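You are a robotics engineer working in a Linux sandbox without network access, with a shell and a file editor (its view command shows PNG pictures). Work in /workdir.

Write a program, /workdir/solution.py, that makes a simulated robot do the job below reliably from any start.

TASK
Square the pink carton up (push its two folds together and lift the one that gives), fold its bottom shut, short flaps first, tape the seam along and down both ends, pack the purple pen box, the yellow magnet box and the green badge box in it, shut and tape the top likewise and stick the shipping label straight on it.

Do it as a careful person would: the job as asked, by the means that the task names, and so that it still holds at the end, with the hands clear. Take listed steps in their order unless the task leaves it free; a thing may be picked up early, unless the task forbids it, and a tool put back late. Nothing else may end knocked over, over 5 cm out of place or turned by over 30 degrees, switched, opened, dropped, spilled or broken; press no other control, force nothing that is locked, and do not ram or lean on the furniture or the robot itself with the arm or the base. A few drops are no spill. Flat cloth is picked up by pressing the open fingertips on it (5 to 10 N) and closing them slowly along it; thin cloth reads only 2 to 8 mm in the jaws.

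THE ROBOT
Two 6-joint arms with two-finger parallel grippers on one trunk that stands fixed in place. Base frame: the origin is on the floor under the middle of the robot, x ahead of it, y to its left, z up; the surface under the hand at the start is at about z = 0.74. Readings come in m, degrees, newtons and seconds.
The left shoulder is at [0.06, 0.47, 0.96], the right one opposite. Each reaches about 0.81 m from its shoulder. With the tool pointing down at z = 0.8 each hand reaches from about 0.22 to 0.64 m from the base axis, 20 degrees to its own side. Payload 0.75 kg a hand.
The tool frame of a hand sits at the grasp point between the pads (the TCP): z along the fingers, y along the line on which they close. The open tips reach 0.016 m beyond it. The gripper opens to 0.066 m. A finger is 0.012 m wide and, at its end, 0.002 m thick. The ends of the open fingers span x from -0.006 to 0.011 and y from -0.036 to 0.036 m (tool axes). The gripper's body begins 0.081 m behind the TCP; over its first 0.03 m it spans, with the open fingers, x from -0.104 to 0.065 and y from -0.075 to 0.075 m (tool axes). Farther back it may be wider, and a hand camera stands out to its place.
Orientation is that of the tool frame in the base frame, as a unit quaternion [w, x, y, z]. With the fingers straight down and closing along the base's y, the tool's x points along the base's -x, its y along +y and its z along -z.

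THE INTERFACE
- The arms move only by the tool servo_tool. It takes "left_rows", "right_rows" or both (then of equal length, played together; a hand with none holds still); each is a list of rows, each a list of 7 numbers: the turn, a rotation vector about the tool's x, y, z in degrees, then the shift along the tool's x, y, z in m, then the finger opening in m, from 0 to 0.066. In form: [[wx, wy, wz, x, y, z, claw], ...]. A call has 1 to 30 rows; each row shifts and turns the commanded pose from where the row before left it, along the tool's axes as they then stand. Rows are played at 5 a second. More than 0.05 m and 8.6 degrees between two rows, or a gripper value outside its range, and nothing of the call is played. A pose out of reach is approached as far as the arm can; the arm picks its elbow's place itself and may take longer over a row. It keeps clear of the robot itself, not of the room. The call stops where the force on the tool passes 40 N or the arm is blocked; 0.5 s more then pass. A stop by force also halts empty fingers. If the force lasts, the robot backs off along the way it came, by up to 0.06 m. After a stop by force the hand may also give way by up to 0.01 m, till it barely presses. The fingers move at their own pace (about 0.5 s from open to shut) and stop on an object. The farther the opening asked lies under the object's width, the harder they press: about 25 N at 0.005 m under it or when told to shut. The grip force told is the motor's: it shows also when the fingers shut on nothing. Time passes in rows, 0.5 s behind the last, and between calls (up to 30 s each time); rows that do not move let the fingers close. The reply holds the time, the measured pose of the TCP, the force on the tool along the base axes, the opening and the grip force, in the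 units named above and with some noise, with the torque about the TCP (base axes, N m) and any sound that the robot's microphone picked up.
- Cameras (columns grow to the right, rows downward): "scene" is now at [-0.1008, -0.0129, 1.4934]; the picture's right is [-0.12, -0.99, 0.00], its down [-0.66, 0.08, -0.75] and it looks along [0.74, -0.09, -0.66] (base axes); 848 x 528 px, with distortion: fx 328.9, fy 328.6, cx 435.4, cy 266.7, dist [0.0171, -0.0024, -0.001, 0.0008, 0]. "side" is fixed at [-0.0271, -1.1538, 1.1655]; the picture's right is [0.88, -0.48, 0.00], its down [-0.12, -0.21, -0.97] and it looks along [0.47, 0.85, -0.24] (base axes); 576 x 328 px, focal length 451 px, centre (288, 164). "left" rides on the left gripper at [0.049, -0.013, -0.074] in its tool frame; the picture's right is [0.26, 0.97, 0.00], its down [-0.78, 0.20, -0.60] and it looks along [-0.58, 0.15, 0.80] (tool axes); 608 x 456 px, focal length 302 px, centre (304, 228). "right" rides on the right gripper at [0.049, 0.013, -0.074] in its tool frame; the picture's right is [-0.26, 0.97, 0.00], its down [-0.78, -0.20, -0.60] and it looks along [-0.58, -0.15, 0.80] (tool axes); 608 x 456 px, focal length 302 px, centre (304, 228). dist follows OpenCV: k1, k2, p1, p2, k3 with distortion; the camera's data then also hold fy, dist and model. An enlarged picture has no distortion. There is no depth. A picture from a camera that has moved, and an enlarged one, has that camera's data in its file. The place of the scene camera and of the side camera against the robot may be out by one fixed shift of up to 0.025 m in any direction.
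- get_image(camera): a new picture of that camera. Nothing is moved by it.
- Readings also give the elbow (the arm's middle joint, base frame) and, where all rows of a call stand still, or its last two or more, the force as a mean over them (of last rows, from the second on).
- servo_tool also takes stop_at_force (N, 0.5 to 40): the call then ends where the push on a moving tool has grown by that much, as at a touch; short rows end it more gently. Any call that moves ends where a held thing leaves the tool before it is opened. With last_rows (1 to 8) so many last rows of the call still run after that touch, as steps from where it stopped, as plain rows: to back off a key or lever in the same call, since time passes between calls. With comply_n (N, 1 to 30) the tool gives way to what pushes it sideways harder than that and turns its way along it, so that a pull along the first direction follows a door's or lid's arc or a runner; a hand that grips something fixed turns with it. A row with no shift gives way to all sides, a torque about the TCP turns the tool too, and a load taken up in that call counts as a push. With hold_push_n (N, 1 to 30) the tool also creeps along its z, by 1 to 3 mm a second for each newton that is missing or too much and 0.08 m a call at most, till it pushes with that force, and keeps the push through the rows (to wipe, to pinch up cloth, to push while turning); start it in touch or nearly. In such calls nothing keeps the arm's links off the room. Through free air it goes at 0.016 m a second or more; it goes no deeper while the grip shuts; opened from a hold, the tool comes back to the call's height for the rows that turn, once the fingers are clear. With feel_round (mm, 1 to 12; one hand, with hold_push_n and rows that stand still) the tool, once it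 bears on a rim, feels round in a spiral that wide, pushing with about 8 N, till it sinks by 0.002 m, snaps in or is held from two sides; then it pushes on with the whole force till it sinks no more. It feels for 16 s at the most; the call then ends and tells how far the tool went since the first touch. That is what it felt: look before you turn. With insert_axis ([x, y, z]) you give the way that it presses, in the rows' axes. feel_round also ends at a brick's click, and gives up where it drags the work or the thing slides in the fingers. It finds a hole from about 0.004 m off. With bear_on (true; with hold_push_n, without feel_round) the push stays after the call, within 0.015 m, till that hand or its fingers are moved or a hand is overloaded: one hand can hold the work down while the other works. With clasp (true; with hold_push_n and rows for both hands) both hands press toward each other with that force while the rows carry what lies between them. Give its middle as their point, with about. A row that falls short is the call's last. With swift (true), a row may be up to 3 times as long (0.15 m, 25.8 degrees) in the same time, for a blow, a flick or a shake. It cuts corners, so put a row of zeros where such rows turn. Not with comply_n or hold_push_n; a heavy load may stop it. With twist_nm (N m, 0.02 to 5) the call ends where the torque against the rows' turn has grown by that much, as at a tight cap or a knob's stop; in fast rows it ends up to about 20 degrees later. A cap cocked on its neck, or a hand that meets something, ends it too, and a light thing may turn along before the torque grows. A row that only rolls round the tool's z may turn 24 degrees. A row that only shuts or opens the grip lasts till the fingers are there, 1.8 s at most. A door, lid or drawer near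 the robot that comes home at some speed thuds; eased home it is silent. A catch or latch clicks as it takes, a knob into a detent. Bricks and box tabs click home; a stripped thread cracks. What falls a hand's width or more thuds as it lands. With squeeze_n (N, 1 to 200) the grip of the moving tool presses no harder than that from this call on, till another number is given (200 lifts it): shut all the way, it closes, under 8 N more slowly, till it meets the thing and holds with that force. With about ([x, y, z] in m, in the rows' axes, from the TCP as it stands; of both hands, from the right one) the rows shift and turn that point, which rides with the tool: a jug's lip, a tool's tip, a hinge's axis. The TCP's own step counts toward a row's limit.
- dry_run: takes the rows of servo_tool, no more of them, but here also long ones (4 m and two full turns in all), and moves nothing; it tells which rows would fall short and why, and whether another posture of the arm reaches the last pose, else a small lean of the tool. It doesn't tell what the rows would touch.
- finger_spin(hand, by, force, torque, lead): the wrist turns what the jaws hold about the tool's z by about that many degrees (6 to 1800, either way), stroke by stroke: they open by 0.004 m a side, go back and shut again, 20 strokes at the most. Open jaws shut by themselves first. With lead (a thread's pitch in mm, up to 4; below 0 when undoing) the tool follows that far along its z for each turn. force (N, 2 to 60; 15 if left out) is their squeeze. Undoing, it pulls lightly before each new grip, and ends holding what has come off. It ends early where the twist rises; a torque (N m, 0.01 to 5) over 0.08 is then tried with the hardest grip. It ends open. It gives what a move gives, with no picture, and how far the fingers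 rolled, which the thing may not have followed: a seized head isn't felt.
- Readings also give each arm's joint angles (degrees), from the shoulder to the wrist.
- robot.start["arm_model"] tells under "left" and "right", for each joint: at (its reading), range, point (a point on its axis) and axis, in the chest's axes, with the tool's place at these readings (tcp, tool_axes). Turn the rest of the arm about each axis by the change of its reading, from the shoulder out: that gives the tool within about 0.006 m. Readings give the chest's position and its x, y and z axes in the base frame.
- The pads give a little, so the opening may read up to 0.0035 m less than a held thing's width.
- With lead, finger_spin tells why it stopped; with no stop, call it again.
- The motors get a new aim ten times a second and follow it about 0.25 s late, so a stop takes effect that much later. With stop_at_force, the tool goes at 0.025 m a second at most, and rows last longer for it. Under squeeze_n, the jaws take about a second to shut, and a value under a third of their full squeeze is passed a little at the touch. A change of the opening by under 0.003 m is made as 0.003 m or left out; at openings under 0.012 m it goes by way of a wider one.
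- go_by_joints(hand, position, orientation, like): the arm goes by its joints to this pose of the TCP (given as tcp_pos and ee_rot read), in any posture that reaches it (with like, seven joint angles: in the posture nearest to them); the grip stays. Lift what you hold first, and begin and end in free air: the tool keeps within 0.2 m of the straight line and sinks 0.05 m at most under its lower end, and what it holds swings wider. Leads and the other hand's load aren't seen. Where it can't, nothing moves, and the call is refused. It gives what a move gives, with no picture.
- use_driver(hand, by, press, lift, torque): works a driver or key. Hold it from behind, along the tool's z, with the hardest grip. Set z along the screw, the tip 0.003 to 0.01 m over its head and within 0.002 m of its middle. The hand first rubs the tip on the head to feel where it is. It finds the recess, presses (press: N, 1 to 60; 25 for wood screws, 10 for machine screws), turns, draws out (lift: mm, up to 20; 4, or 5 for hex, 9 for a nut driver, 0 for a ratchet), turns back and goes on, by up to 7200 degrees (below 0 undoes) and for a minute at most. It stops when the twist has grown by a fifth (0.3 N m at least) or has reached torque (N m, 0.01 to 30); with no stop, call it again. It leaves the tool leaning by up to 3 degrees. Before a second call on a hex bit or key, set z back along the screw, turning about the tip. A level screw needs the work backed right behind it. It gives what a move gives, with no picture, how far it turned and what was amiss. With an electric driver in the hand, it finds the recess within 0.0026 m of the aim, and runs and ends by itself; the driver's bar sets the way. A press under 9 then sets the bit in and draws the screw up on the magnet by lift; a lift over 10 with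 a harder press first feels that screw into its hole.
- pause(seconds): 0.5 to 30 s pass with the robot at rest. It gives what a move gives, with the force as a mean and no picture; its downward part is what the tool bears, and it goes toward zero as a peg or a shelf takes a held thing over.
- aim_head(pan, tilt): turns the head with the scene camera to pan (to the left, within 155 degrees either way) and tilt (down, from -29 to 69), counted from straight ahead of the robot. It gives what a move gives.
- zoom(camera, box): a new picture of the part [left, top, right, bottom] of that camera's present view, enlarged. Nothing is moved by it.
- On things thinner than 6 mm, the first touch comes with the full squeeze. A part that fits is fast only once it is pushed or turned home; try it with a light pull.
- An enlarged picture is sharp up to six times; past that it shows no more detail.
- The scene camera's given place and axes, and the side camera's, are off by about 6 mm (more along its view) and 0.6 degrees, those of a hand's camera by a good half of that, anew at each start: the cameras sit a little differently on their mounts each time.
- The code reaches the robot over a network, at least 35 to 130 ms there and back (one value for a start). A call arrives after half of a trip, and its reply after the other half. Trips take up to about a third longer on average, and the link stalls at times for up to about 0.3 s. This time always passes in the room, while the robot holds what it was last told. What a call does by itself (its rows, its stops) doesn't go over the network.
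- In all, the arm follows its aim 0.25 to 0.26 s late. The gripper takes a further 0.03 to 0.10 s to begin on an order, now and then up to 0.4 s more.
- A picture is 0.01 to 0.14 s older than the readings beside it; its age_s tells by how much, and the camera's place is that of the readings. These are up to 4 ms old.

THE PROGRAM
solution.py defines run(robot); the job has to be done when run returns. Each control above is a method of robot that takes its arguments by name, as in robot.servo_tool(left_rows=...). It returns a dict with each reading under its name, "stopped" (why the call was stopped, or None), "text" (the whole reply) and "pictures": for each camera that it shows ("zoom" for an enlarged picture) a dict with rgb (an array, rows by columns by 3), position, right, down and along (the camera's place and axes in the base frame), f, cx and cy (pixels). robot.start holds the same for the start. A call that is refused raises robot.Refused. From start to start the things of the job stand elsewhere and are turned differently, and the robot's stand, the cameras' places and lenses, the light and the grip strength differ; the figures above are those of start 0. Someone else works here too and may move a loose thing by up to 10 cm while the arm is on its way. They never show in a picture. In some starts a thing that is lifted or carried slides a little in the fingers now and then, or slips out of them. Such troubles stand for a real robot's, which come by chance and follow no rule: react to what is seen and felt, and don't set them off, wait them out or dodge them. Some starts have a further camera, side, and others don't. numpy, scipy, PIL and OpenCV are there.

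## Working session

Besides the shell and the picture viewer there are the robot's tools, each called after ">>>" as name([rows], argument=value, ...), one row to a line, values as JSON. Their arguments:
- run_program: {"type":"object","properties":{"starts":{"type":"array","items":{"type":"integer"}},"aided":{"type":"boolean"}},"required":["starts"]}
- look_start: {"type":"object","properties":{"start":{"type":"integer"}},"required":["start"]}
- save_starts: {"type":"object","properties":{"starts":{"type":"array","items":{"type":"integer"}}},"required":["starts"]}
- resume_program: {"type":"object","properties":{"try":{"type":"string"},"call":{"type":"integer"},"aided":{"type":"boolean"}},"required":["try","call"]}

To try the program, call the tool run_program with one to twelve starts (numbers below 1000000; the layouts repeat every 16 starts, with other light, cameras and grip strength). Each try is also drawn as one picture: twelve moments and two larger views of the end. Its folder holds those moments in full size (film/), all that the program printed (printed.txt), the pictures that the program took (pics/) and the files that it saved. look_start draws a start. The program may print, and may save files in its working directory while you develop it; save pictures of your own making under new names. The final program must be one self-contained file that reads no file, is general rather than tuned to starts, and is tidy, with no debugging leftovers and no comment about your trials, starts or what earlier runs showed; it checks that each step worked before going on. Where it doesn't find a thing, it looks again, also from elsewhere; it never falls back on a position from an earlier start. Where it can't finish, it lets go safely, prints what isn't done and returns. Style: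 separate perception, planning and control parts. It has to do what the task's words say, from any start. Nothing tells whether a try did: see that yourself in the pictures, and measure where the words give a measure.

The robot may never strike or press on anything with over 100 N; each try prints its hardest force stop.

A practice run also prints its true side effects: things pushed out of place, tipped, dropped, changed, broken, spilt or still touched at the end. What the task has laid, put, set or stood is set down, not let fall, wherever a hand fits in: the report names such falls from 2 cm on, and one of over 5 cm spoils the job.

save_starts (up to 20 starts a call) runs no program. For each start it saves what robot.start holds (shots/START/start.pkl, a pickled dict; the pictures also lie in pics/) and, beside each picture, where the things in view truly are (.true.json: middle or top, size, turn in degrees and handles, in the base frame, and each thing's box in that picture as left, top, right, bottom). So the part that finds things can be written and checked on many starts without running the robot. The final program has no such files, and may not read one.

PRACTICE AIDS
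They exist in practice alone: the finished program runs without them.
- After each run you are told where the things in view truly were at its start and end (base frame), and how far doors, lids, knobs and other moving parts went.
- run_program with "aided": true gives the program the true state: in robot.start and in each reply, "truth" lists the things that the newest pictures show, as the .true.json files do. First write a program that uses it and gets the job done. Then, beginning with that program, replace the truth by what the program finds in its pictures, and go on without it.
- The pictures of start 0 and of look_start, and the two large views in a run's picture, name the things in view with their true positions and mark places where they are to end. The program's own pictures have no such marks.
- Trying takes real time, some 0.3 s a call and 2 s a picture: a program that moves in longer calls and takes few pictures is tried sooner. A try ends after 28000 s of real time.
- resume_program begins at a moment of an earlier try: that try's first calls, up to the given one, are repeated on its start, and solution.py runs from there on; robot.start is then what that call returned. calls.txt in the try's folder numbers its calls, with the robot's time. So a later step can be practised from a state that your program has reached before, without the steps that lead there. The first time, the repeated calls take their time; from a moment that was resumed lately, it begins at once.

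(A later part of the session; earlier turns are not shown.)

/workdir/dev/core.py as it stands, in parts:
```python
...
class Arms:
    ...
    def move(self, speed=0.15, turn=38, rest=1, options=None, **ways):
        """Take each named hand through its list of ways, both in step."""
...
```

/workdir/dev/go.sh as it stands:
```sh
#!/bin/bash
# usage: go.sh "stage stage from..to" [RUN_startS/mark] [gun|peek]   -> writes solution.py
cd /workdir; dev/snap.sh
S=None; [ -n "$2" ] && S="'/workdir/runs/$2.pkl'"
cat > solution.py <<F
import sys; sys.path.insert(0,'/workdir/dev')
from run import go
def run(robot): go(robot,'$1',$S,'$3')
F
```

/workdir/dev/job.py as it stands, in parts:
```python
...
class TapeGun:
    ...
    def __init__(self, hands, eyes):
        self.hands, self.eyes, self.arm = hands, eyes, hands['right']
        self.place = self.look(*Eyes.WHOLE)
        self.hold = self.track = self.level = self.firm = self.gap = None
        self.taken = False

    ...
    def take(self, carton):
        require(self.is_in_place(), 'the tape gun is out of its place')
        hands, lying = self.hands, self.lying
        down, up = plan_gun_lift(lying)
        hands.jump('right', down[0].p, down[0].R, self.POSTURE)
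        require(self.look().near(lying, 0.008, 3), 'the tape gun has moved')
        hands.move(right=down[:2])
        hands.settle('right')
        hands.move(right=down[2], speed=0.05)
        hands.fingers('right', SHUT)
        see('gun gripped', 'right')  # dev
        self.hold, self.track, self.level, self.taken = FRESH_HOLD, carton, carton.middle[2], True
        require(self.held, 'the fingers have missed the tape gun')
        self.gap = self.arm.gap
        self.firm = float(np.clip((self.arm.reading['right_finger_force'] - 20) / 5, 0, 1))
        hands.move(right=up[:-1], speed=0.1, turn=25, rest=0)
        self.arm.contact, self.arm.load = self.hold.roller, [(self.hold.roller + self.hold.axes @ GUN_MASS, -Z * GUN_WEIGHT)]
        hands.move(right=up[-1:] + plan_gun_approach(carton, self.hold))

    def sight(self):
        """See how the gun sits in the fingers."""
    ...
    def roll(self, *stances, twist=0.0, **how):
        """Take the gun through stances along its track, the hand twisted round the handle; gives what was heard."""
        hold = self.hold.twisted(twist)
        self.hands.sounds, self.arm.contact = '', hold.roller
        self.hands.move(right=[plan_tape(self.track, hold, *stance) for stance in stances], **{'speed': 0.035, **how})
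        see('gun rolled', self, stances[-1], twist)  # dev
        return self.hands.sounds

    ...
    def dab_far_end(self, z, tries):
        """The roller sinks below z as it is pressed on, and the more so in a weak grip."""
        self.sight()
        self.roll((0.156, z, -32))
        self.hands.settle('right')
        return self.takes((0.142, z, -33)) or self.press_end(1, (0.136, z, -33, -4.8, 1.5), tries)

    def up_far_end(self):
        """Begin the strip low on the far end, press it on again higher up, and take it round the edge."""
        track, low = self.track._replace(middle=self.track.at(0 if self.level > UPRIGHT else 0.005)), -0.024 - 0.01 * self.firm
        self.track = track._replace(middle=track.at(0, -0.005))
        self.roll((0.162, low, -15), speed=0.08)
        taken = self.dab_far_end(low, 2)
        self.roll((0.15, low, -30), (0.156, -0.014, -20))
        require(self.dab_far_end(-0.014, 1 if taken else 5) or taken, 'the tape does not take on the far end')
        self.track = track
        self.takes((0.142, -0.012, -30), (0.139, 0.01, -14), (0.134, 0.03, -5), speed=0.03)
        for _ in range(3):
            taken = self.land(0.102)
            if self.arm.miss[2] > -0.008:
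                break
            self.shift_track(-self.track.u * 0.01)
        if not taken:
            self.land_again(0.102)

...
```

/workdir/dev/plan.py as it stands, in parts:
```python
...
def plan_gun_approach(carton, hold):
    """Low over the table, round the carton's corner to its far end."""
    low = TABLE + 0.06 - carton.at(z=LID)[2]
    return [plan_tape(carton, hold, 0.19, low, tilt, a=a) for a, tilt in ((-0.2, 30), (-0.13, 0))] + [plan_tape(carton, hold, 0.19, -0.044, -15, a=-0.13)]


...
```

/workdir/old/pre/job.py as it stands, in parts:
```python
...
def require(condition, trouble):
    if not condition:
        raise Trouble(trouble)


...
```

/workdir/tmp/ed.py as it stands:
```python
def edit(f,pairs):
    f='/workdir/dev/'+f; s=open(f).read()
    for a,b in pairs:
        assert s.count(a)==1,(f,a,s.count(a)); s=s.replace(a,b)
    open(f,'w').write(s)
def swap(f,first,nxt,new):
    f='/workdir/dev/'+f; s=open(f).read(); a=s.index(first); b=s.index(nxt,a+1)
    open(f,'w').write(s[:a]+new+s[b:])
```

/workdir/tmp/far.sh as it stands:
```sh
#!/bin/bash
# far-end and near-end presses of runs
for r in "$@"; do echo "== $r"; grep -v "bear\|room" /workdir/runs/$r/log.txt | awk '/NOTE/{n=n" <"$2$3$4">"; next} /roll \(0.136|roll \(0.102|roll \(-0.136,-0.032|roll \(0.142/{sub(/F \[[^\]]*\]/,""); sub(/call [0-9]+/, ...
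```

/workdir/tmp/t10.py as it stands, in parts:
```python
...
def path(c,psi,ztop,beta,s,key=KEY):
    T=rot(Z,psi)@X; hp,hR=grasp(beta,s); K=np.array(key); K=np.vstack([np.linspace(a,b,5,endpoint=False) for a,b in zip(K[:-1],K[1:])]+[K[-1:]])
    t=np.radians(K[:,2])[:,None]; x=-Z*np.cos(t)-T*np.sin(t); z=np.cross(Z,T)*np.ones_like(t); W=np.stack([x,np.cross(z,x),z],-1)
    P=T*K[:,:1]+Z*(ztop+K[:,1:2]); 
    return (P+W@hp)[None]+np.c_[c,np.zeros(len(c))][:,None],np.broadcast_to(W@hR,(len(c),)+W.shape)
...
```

```bash
cd /workdir; python3 - <<'E'
import sys; sys.path.insert(0,'tmp')
from ed import *
edit('job.py',[("""        self.gap = self.arm.gap
        self.firm""","""        self.firm"""),
("""        hands.move(right=up[-1:] + plan_gun_approach(carton, self.hold))
""","""        hands.move(right=up[-1:] + plan_gun_approach(carton, self.hold))
        self.gap = self.arm.gap
"""),
("""        taken = self.dab_far_end(low, 2)
        self.roll((0.15, low, -30), (0.156, -0.014, -20))
        require(self.dab_far_end(-0.014, 1 if taken else 5) or taken, 'the tape does not take on the far end')
""","""        dabs = int(self.dab_far_end(low, 2))
        for below, z in ((low, low + 0.022), (low + 0.022, low + 0.03)):
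            if dabs < 2:
                self.roll((0.15, below, -30), (0.156, z, -20))
                dabs += self.dab_far_end(z, 2 if dabs else 3)
        require(dabs, 'the tape does not take on the far end')
""")])
E
dev/go.sh ".." "" gun
```

```text
(no output)
```

>>> run_program(starts=[54,42,51], aided=true)

```text
start 54: the program ran to its end; ended at 1110 s after 701 calls; force stops 0; side effects: none; picture: runs/127_start54/film.png
truly, at the start (base frame, m): pink carton middle [0.434, -0.126, 0.742], turned -59.0 degrees; purple pen box middle [0.445, 0.174, 0.755], turned -1.0 degrees; pink carton inside top [0.396, -0.148, 0.828], turned -59.0 degrees; yellow magnet box middle [0.475, 0.267, 0.756], turned -1.0 degrees; green badge box middle [0.362, 0.057, 0.758], turned -71.0 degrees; shipping label middle [0.613, 0.137, 0.815], turned -75.0 degrees; pink carton left bottom flap middle [0.339, -0.141, 0.749], turned to 0.0 degrees (shut 90.0, open 0.0); pink carton front bottom flap middle [0.353, -0.174, 0.742], turned to 0.0 degrees (shut 90.0, open 0.0); pink carton left wall middle [0.416, -0.095, 0.749], turned to 2.0 degrees (shut 90.0, open 0.0); pink carton back bottom flap middle [0.44, -0.319, 0.752], turned to 0.0 degrees (shut 90.0, open 0.0); pink carton left top flap middle [0.493, -0.049, 0.749], turned to 0.0 degrees (shut 90.0, open 0.0); pink carton front top flap middle [0.514, -0.077, 0.742], turned to 0.0 degrees (shut 90.0, open 0.0); pink carton back wall middle [0.521, -0.271, 0.752], turned to 178.0 degrees (shut 90.0, open 0.0); pink carton right bottom flap middle [0.462, -0.348, 0.745], turned to -0.0 degrees (shut 90.0, open 0.0); label feeder middle [0.638, 0.144, 0.777], turned -75.0 degrees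; pink carton back top flap middle [0.601, -0.223, 0.752], turned to 0.0 degrees (shut 90.0, open 0.0)
truly, at the end (base frame, m): pink carton middle [0.393, -0.177, 0.792], turned 165.0 degrees; purple pen box middle [0.374, -0.118, 0.762], turned -14.0 degrees; pink carton inside top [0.416, -0.093, 0.748], turned 165.0 degrees; yellow magnet box middle [0.37, -0.041, 0.763], turned -15.0 degrees; green badge box middle [0.44, -0.062, 0.764], turned -16.0 degrees; shipping label middle [0.404, -0.125, 0.845], turned -105.0 degrees; teal tape gun middle [0.498, -0.523, 0.769], turned 8.0 degrees; pink carton front top flap middle [0.404, -0.135, 0.843], turned to 90.2 degrees (shut 90.0, open 0.0)
truly, parts that move: pink carton left bottom flap turns from 90 (shut) to 0 (open) degrees: 0 at the start, 0 to 151.6 on the way, 89.7 at the end; pink carton front bottom flap turns from 90 (shut) to 0 (open) degrees: 0 at the start, -41.1 to 90.4 on the way, 90 at the end; pink carton left wall turns from 90 (shut) to 0 (open) degrees: 2 at the start, 2 to 135 on the way, 87.7 at the end; pink carton back bottom flap turns from 90 (shut) to 0 (open) degrees: 0 at the start, -43.6 to 90.4 on the way, 90 at the end; pink carton left top flap turns from 90 (shut) to 0 (open) degrees: 0 at the start, 0 to 158.3 on the way, 96.6 at the end; pink carton front top flap turns from 90 (shut) to 0 (open) degrees: 0 at the start, -43.7 to 90.4 on the way, 90.2 at the end; pink carton back wall turns from 90 (shut) to 0 (open) degrees: 178 at the start, 45 to 178 on the way, 92.3 at the end; pink carton right bottom flap turns from 90 (shut) to 0 (open) degrees: -0 at the start, -0 to 158.4 on the way, 89.7 at the end
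/workdir/dev/cart.py:17: UserWarning: Optimal rotation is not uniquely or poorly defined for the given sets of vectors.
  R=Rot.align_vectors(B-B.mean(0),A-A.mean(0))[0].as_matrix(); c=B.mean(0)-R@A.mean(0)
Setback: the blade does not cut
MARK tidy_gun call 701 t 1109

start 42: the program ran to its end; ended at 946 s after 595 calls; force stops 0; side effects: none; picture: runs/127_start42/film.png
truly, at the start (base frame, m): pink carton middle [0.475, -0.117, 0.742], turned -93.0 degrees; purple pen box middle [0.463, 0.152, 0.755], turned -2.0 degrees; pink carton inside top [0.431, -0.114, 0.828], turned -93.0 degrees; yellow magnet box middle [0.415, 0.081, 0.756], turned -1.0 degrees; green badge box middle [0.445, 0.248, 0.758], turned -98.0 degrees; shipping label middle [0.624, 0.174, 0.815], turned -111.0 degrees; pink carton left bottom flap middle [0.387, -0.077, 0.749], turned to 0.0 degrees (shut 90.0, open 0.0); pink carton front bottom flap middle [0.382, -0.112, 0.742], turned to 0.0 degrees (shut 90.0, open 0.0); pink carton back bottom flap middle [0.373, -0.282, 0.752], turned to 0.0 degrees (shut 90.0, open 0.0); pink carton left wall middle [0.477, -0.082, 0.749], turned to 2.0 degrees (shut 90.0, open 0.0); pink carton right bottom flap middle [0.375, -0.317, 0.745], turned to -0.0 degrees (shut 90.0, open 0.0); pink carton back wall middle [0.467, -0.286, 0.752], turned to 178.0 degrees (shut 90.0, open 0.0); pink carton right wall middle [0.465, -0.322, 0.745], turned to 2.0 degrees (shut 90.0, open 0.0); pink carton left top flap middle [0.567, -0.086, 0.749], turned to 0.0 degrees (shut 90.0, open 0.0); pink carton front top flap middle [0.569, -0.121, 0.742], turned to 0.0 degrees (shut 90.0, open 0.0); pink carton back top flap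 middle [0.561, -0.291, 0.752], turned to 0.0 degrees (shut 90.0, open 0.0)
truly, at the end (base frame, m): pink carton middle [0.382, -0.196, 0.792], turned 157.0 degrees; purple pen box middle [0.367, -0.141, 0.762], turned -23.0 degrees; pink carton inside top [0.416, -0.116, 0.748], turned 157.0 degrees; yellow magnet box middle [0.374, -0.06, 0.763], turned -22.0 degrees; green badge box middle [0.443, -0.086, 0.764], turned -23.0 degrees; shipping label middle [0.396, -0.153, 0.845], turned -113.0 degrees; teal tape gun middle [0.49, -0.512, 0.769], turned 11.0 degrees; pink carton front top flap middle [0.399, -0.156, 0.843], turned to 90.2 degrees (shut 90.0, open 0.0); pink carton left top flap middle [0.485, -0.146, 0.834], turned to 96.6 degrees (shut 90.0, open 0.0)
truly, parts that move: pink carton left bottom flap turns from 90 (shut) to 0 (open) degrees: 0 at the start, 0 to 150.4 on the way, 89.7 at the end; pink carton front bottom flap turns from 90 (shut) to 0 (open) degrees: 0 at the start, -39.5 to 90.3 on the way, 90 at the end; pink carton back bottom flap turns from 90 (shut) to 0 (open) degrees: 0 at the start, -42.9 to 90.4 on the way, 90 at the end; pink carton left wall turns from 90 (shut) to 0 (open) degrees: 2 at the start, 2 to 135 on the way, 87.7 at the end; pink carton right bottom flap turns from 90 (shut) to 0 (open) degrees: -0 at the start, -0 to 158.8 on the way, 89.7 at the end; pink carton back wall turns from 90 (shut) to 0 (open) degrees: 178 at the start, 45 to 178 on the way, 92.3 at the end; pink carton right wall turns from 90 (shut) to 0 (open) degrees: 2 at the start, 2 to 135 on the way, 87.7 at the end; pink carton left top flap turns from 90 (shut) to 0 (open) degrees: 0 at the start, 0 to 158.4 on the way, 96.6 at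 the end
MARK tidy_gun call 595 t 946

start 51: the program ran to its end; ended at 1003 s after 597 calls; force stops 0; side effects: none; picture: runs/127_start51/film.png
truly, at the start (base frame, m): purple pen box middle [0.416, 0.164, 0.755], turned -177.0 degrees; pink carton inside top [0.458, -0.13, 0.828], turned -87.0 degrees; yellow magnet box middle [0.366, 0.046, 0.756], turned -11.0 degrees; green badge box middle [0.477, 0.062, 0.758], turned -46.0 degrees; shipping label middle [0.653, 0.085, 0.815], turned -119.0 degrees; pink carton back bottom flap middle [0.417, -0.302, 0.752], turned to 0.0 degrees (shut 90.0, open 0.0); pink carton right bottom flap middle [0.423, -0.337, 0.745], turned to -0.0 degrees (shut 90.0, open 0.0); pink carton back wall middle [0.511, -0.297, 0.752], turned to 178.0 degrees (shut 90.0, open 0.0); pink carton front bottom flap middle [0.409, -0.132, 0.742], turned to 0.0 degrees (shut 90.0, open 0.0); pink carton left bottom flap middle [0.411, -0.097, 0.749], turned to 0.0 degrees (shut 90.0, open 0.0); pink carton right wall middle [0.513, -0.333, 0.745], turned to 2.0 degrees (shut 90.0, open 0.0); pink carton left wall middle [0.501, -0.093, 0.749], turned to 2.0 degrees (shut 90.0, open 0.0); pink carton back top flap middle [0.605, -0.293, 0.752], turned to 0.0 degrees (shut 90.0, open 0.0); pink carton front top flap middle [0.597, -0.123, 0.742], turned to 0.0 degrees (shut 90.0, open 0.0); pink carton left top flap middle [0.591, -0.088, 0.749], turned to 0.0 degrees (shut 90.0, open 0.0); teal tape gun middle [0.494, -0.516, 0.769], turned 10.0 degrees
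truly, at the end (base frame, m): pink carton middle [0.366, -0.186, 0.792], turned 158.0 degrees; purple pen box middle [0.348, -0.128, 0.762], turned 160.0 degrees; pink carton inside top [0.398, -0.105, 0.748], turned 158.0 degrees; yellow magnet box middle [0.358, -0.054, 0.763], turned -24.0 degrees; green badge box middle [0.427, -0.079, 0.764], turned -23.0 degrees; shipping label middle [0.383, -0.136, 0.845], turned -111.0 degrees; teal tape gun middle [0.493, -0.509, 0.769], turned 10.0 degrees; pink carton front top flap middle [0.382, -0.146, 0.843], turned to 90.2 degrees (shut 90.0, open 0.0); pink carton left top flap middle [0.468, -0.135, 0.834], turned to 96.8 degrees (shut 90.0, open 0.0)
truly, parts that move: pink carton back bottom flap turns from 90 (shut) to 0 (open) degrees: 0 at the start, -44.2 to 90.5 on the way, 90 at the end; pink carton right bottom flap turns from 90 (shut) to 0 (open) degrees: -0 at the start, -0 to 159.4 on the way, 89.7 at the end; pink carton back wall turns from 90 (shut) to 0 (open) degrees: 178 at the start, 45 to 178 on the way, 92.3 at the end; pink carton front bottom flap turns from 90 (shut) to 0 (open) degrees: 0 at the start, -37.4 to 90.3 on the way, 90 at the end; pink carton left bottom flap turns from 90 (shut) to 0 (open) degrees: 0 at the start, 0 to 146 on the way, 89.7 at the end; pink carton right wall turns from 90 (shut) to 0 (open) degrees: 2 at the start, 2 to 135 on the way, 87.7 at the end; pink carton left wall turns from 90 (shut) to 0 (open) degrees: 2 at the start, 2 to 135 on the way, 87.7 at the end; pink carton back top flap turns from 90 (shut) to 0 (open) degrees: 0 at the start, -47.9 to 90.3 on the way, 90.2 at the end
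Setback: the yellow box has moved
MARK tidy_gun call 597 t 1003
```

```bash
cd /workdir; python3 dev/build.py old/solution_127.py; tmp/far.sh 127_start54 127_start42 127_start51 | grep -v "held\|0.142\|0.102" | sed 's/miss \[[^]]*\]//; s/,-4.8,1.5//; s/roll -*[0-9] mv/mv/' | cut -c1-140; grep -B12 -A12 "blade does not" runs/127_start54/log.txt | grep -v bear | cut -c1-175
```

```text
2008 lines
== 127_start54
 roll (0.136,-0.026,-33.0) tw0  track [ 0 -5 0] gap 23.9 21N true [138 11 -54] tilt -28 mv [-9 -3] <rip>
 roll (0.136,-0.004,-33.0) tw0  track [ 0 -5 0] gap 23.9 21N true [136 6 -35] tilt -29 mv [-9 -3]
 roll (0.136,-0.004,-33.0) tw9  track [-4 -5 0] gap 27.1 21N true [136 7 -40] tilt -28 mv [-12 -4] <rip>
 roll (-0.136,-0.032,67.0,3.3,1.4) tw-0  track [-18 0 10] gap 22.5 21N true [-136 6 -32] tilt 67 mv [-9 -5] <rip>
   tape 7cccccccb00000000000
   tape ccccccccccc300000000
 roll (0.136,-0.026,-33.0) tw0  track [ 5 -5 0] gap 23.3 21N true [135 6 -47] tilt -30 mv [-10 -3] <rip>
 roll (0.136,-0.004,-33.0) tw0  track [ 5 -5 0] gap 23.5 21N true [135 4 -30] tilt -30 mv [-10 -3]
 roll (0.136,-0.004,-33.0) tw8  track [ 1 -5 0] gap 26.0 21N true [134 8 -32] tilt -29 mv [-10 -3]
 roll (0.136,0.004,-33.0) tw0  track [ 1 -5 0] gap 24.4 21N true [136 6 -34] tilt -27 mv [-10 -3]
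 roll (0.136,0.004,-33.0) tw11  track [-3 -5 0] gap 28.6 21N true [136 6 -33] tilt -26 mv [-10 -3]
 roll (-0.136,-0.032,62.0,3.3,1.4) tw-0  track [22 0 -3] gap 23.1 21N true [-72 3 11] tilt 77 mv [-10 -3] <rip>
Setback: the blade does not cut
 roll (0.136,-0.025,-33.0) tw0  track [ 5 -5 0] gap 23.3 20N true [134 9 -46] tilt -31 mv [-10 -3] <rip>
 roll (0.136,-0.003,-33.0) tw0  track [ 5 -5 0] gap 23.5 21N true [136 10 -29] tilt -30 mv [-11 -3]
 roll (0.136,-0.003,-33.0) tw8  track [ 1 -5 0] gap 26.2 21N true [134 11 -29] tilt -29 mv [-11 -3]
 roll (0.136,0.005,-33.0) tw0  track [ 1 -5 0] gap 24.1 21N true [135 7 -31] tilt -28 mv [-11 -3]
 roll (0.136,0.005,-33.0) tw10  track [-3 -5 0] gap 28.1 21N true [135 7 -32] tilt -27 mv [-11 -3]
 roll (-0.136,-0.032,62.0,3.3,1.4) tw-0  track [0 0 0] gap 23.1 21N true [-136 11 -43] tilt 59 mv [-11 -3]
 roll (-0.136,-0.032,62.0,3.3,1.4) tw-6  track [4 0 0] gap 25.2 21N true [-139 6 -49] tilt 58 mv [-11 -3]
 roll (-0.136,-0.032,62.0,3.3,1.4) tw-14  track [8 0 0] gap 27.9 21N true [-138 -5 -50] tilt 59 mv [-11 -3] <rip>
   tape 7dddddddddddddcccccc
   tape aaaaaaa600000aaaaabb
== 127_start42
 roll (0.136,-0.027,-33.0) tw0  track [ 0 -5 0] gap 23.6 22N true [137 10 -50] tilt -29 mv [-1 -3]
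 roll (0.136,-0.027,-33.0) tw7  track [-4 -5 0] gap 25.8 22N true [137 11 -51] tilt -29 mv [-3 -4] <rip>
 roll (0.136,-0.005,-33.0) tw0  track [-4 -5 0] gap 24.3 22N true [136 2 -40] tilt -27 mv [-1 -3] <rip>
 roll (-0.136,-0.032,67.0,3.3,1.4) tw-0  track [-18 0 3] gap 22.0 22N true [-137 2 -27] tilt 69 mv [ 0 -2]
 roll (-0.136,-0.032,67.0,3.3,1.4) tw-0  track [-14 0 3] gap 23.2 22N true [-136 -3 -40] tilt 66 mv [ 0 -2]
 roll (-0.136,-0.032,67.0,3.3,1.4) tw-6  track [-10 0 3] gap 25.1 22N true [-137 -5 -41] tilt 65 mv [ 0 -2]
 roll (-0.136,-0.032,67.0,3.3,1.4) tw-13  track [-6 0 3] gap 27.4 22N true [-137 -6 -41] tilt 65 mv [ 0 -2] <rip>
   tape 7bbbbbbbbbbbb0000000
   tape 2ddddedcccddc0000000
 roll (0.136,-0.028,-33.0) tw0  track [ 5 -5 0] gap 23.6 21N true [135 6 -50] tilt -29 mv [-1 -3]
 roll (0.136,-0.028,-33.0) tw7  track [ 1 -5 0] gap 25.8 22N true [135 5 -52] tilt -28 mv [-1 -3] <rip>
 roll (0.136,-0.006,-33.0) tw0  track [ 1 -5 0] gap 23.6 22N true [135 2 -38] tilt -28 mv [-1 -3]
 roll (0.136,-0.006,-33.0) tw7  track [-3 -5 0] gap 26.2 22N true [135 2 -40] tilt -27 mv [-1 -3] <rip>
 roll (-0.136,-0.032,62.0,3.3,1.4) tw-0  track [-12 0 -7] gap 22.8 22N true [-136 5 -40] tilt 62 mv [-1 -3]
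 roll (-0.136,-0.032,62.0,3.3,1.4) tw-3  track [-8 0 -7] gap 23.6 22N true [-135 4 -39] tilt 63 mv [-1 -3]
 roll (-0.136,-0.032,62.0,3.3,1.4) tw-7  track [-4 0 -7] gap 25.1 23N true [-135 3 -46] tilt 62 mv [-1 -3] <rip>
   tape 7ccccccccccccccccbbc
   tape 6bcccccccccccccccccc
== 127_start51
Setback: the yellow box has moved
 roll (0.136,-0.034,-33.0) tw0  track [ 0 -5 0] gap 22.7 27N true [135 17 -54] tilt -32 mv [-2 3] <rip>
 roll (0.136,-0.012,-33.0) tw0  track [ 0 -5 0] gap 22.3 27N true [136 4 -30] tilt -33 mv [-6 3] <rip>
 roll (-0.136,-0.032,67.0,3.3,1.4) tw-0  track [-7 0 4] gap 22.0 27N true [-137 -2 -26] tilt 70 mv [-1 4] <rip>
   tape cbbbbbbbbbbb50000000
   tape cccccccccccc00000000
 roll (0.136,-0.034,-33.0) tw0  track [ 5 -5 0] gap 22.7 27N true [135 19 -51] tilt -32 mv [-1 3]
 roll (0.136,-0.034,-33.0) tw1  track [ 1 -5 0] gap 23.1 27N true [135 19 -52] tilt -31 mv [-1 3]
 roll (0.136,-0.012,-33.0) tw0  track [ 1 -5 0] gap 23.2 27N true [136 3 -38] tilt -29 mv [-1 3] <rip>
 roll (0.136,-0.004,-33.0) tw0  track [ 1 -5 0] gap 23.1 27N true [135 1 -28] tilt -30 mv [-1 3]
 roll (0.136,-0.004,-33.0) tw3  track [-3 -5 0] gap 24.1 27N true [134 0 -30] tilt -30 mv [-1 3]
 roll (-0.136,-0.032,62.0,3.3,1.4) tw-0  track [-11 0 6] gap 22.4 27N true [-136 5 -29] tilt 64 mv [-1 3] <rip>
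   tape accccccccccccccccccc
   tape 6bbbbbbb80bbbbbbbbbc
   roll (-0.136,-0.032,62.0,3.3,1.4) tw-0 miss [14  1  8] track [22  0 -3] F [ 1 -2  2] gap 23.1 21N call 513 true [-72   3  11] tilt 77 roll -0 mv [-10  -3]
   roll (-0.136,-0.05,61.0,4.0,1.6) tw-3 miss [19  1 12] track [22  0 -3] F [ 0 -1  2] gap 23.1 21N call 515 true [-62   4   9] tilt 81 roll 0 mv [-10  -3]
   NOTE rip
   roll (-0.136,-0.05,48.0,3.0) tw-3 miss [22  2 14] track [22  0 -3] F [-3  2 -1] gap 23.3 21N call 517 true [-46   3   9] tilt 70 roll -0 mv [-10  -3]
   roll (-0.136,-0.05,43.0,3.0) tw-4 miss [22  4 16] track [22  0 -3] F [-1  3  1] gap 23.3 21N call 519 true [-39   7  10] tilt 67 roll -0 mv [-10  -3]
   NOTE rip
   roll (-0.136,-0.05,38.0,3.0) tw-4 miss [23  7 19] track [22  0 -3] F [-1  3  3] gap 23.3 21N call 521 true [-33   8  11] tilt 63 roll -1 mv [-10  -3]
   roll (-0.136,-0.05,33.0,3.0) tw-4 miss [26  6 22] track [22  0 -3] F [-2  3  3] gap 23.7 21N call 523 true [-26   6   9] tilt 58 roll -1 mv [-10  -3]
   NOTE rip
   roll (-0.136,-0.05,28.0,3.0) tw-5 miss [27  8 21] track [22  0 -3] F [-1  2  3] gap 23.9 21N call 525 true [-16   7  10] tilt 56 roll -1 mv [-10  -3]
   NOTE snap
   gun laid      R [ 433 -542  745] miss [-2  1 -5] F [1 1 2] gap 20.4 call 534
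Setback: the blade does not cut
     true setback call 538 [395 -95 792] hd 162 e [ 0.01  0.   -1.  ] th 90 ft:90 lt:97
   call 541   carton [0.022] [403. -95.] [-18.  90.  97.  91.  85.  86.]
     true  [368 -91 792] hd 180 e [ 0.  0. -1.] th 90 ft:90
   tape 055aaaaaaaaaaaaaaaaaaaaaaaaaaaaaaaaaaaaaaaaaaaaaaaaaaaaa
   gun misfit [0.17] [ 0.648 -0.549  0.769] [0. 0. 1.]
   call 544   carton [0.022] [403. -95.] [-18.  90.  98.  92.  85.  86.]
     true  [368 -91 792] hd 180 e [ 0.  0. -1.] th 90 ft:90
MARK work3 call 544 t 869
   first flap    L [317 -44 857] miss [-8 -4  1] F [-1  1  7] gap 13.7 call 551
   first flap    R [ 375 -122  853] miss [ 0 -6  5] F [-10 -11  23] gap 39.3 call 551
```

```bash
cd /workdir; ls; ls dev; wc dev/*.py
```

```text
dev
old
pics
runs
shots
solution.py
start0
tmp
__pycache__
bot.py
build.py
cam.py
cart.py
core.py
geo.py
go.sh
gunx.py
job.py
kin.py
lab.py
last.sh
log.sh
plan.py
pr.sh
run.py
sheet.py
snap.sh
tail.sh
tapelog.sh
tp.py
vision.py
   108    418   6248 dev/bot.py
    32    145   1476 dev/build.py
    30     76   1713 dev/cam.py
    25    130   1445 dev/cart.py
   307   1620  12439 dev/core.py
    96    305   5316 dev/geo.py
    22     86   1274 dev/gunx.py
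   743   3686  36260 dev/job.py
    46    118   2211 dev/kin.py
    38    144   2322 dev/lab.py
   525   4090  27678 dev/plan.py
    90    386   5426 dev/run.py
    14     40    647 dev/sheet.py
    15     86   1137 dev/tp.py
   469   3147  24862 dev/vision.py
  2560  14477 130454 total
```

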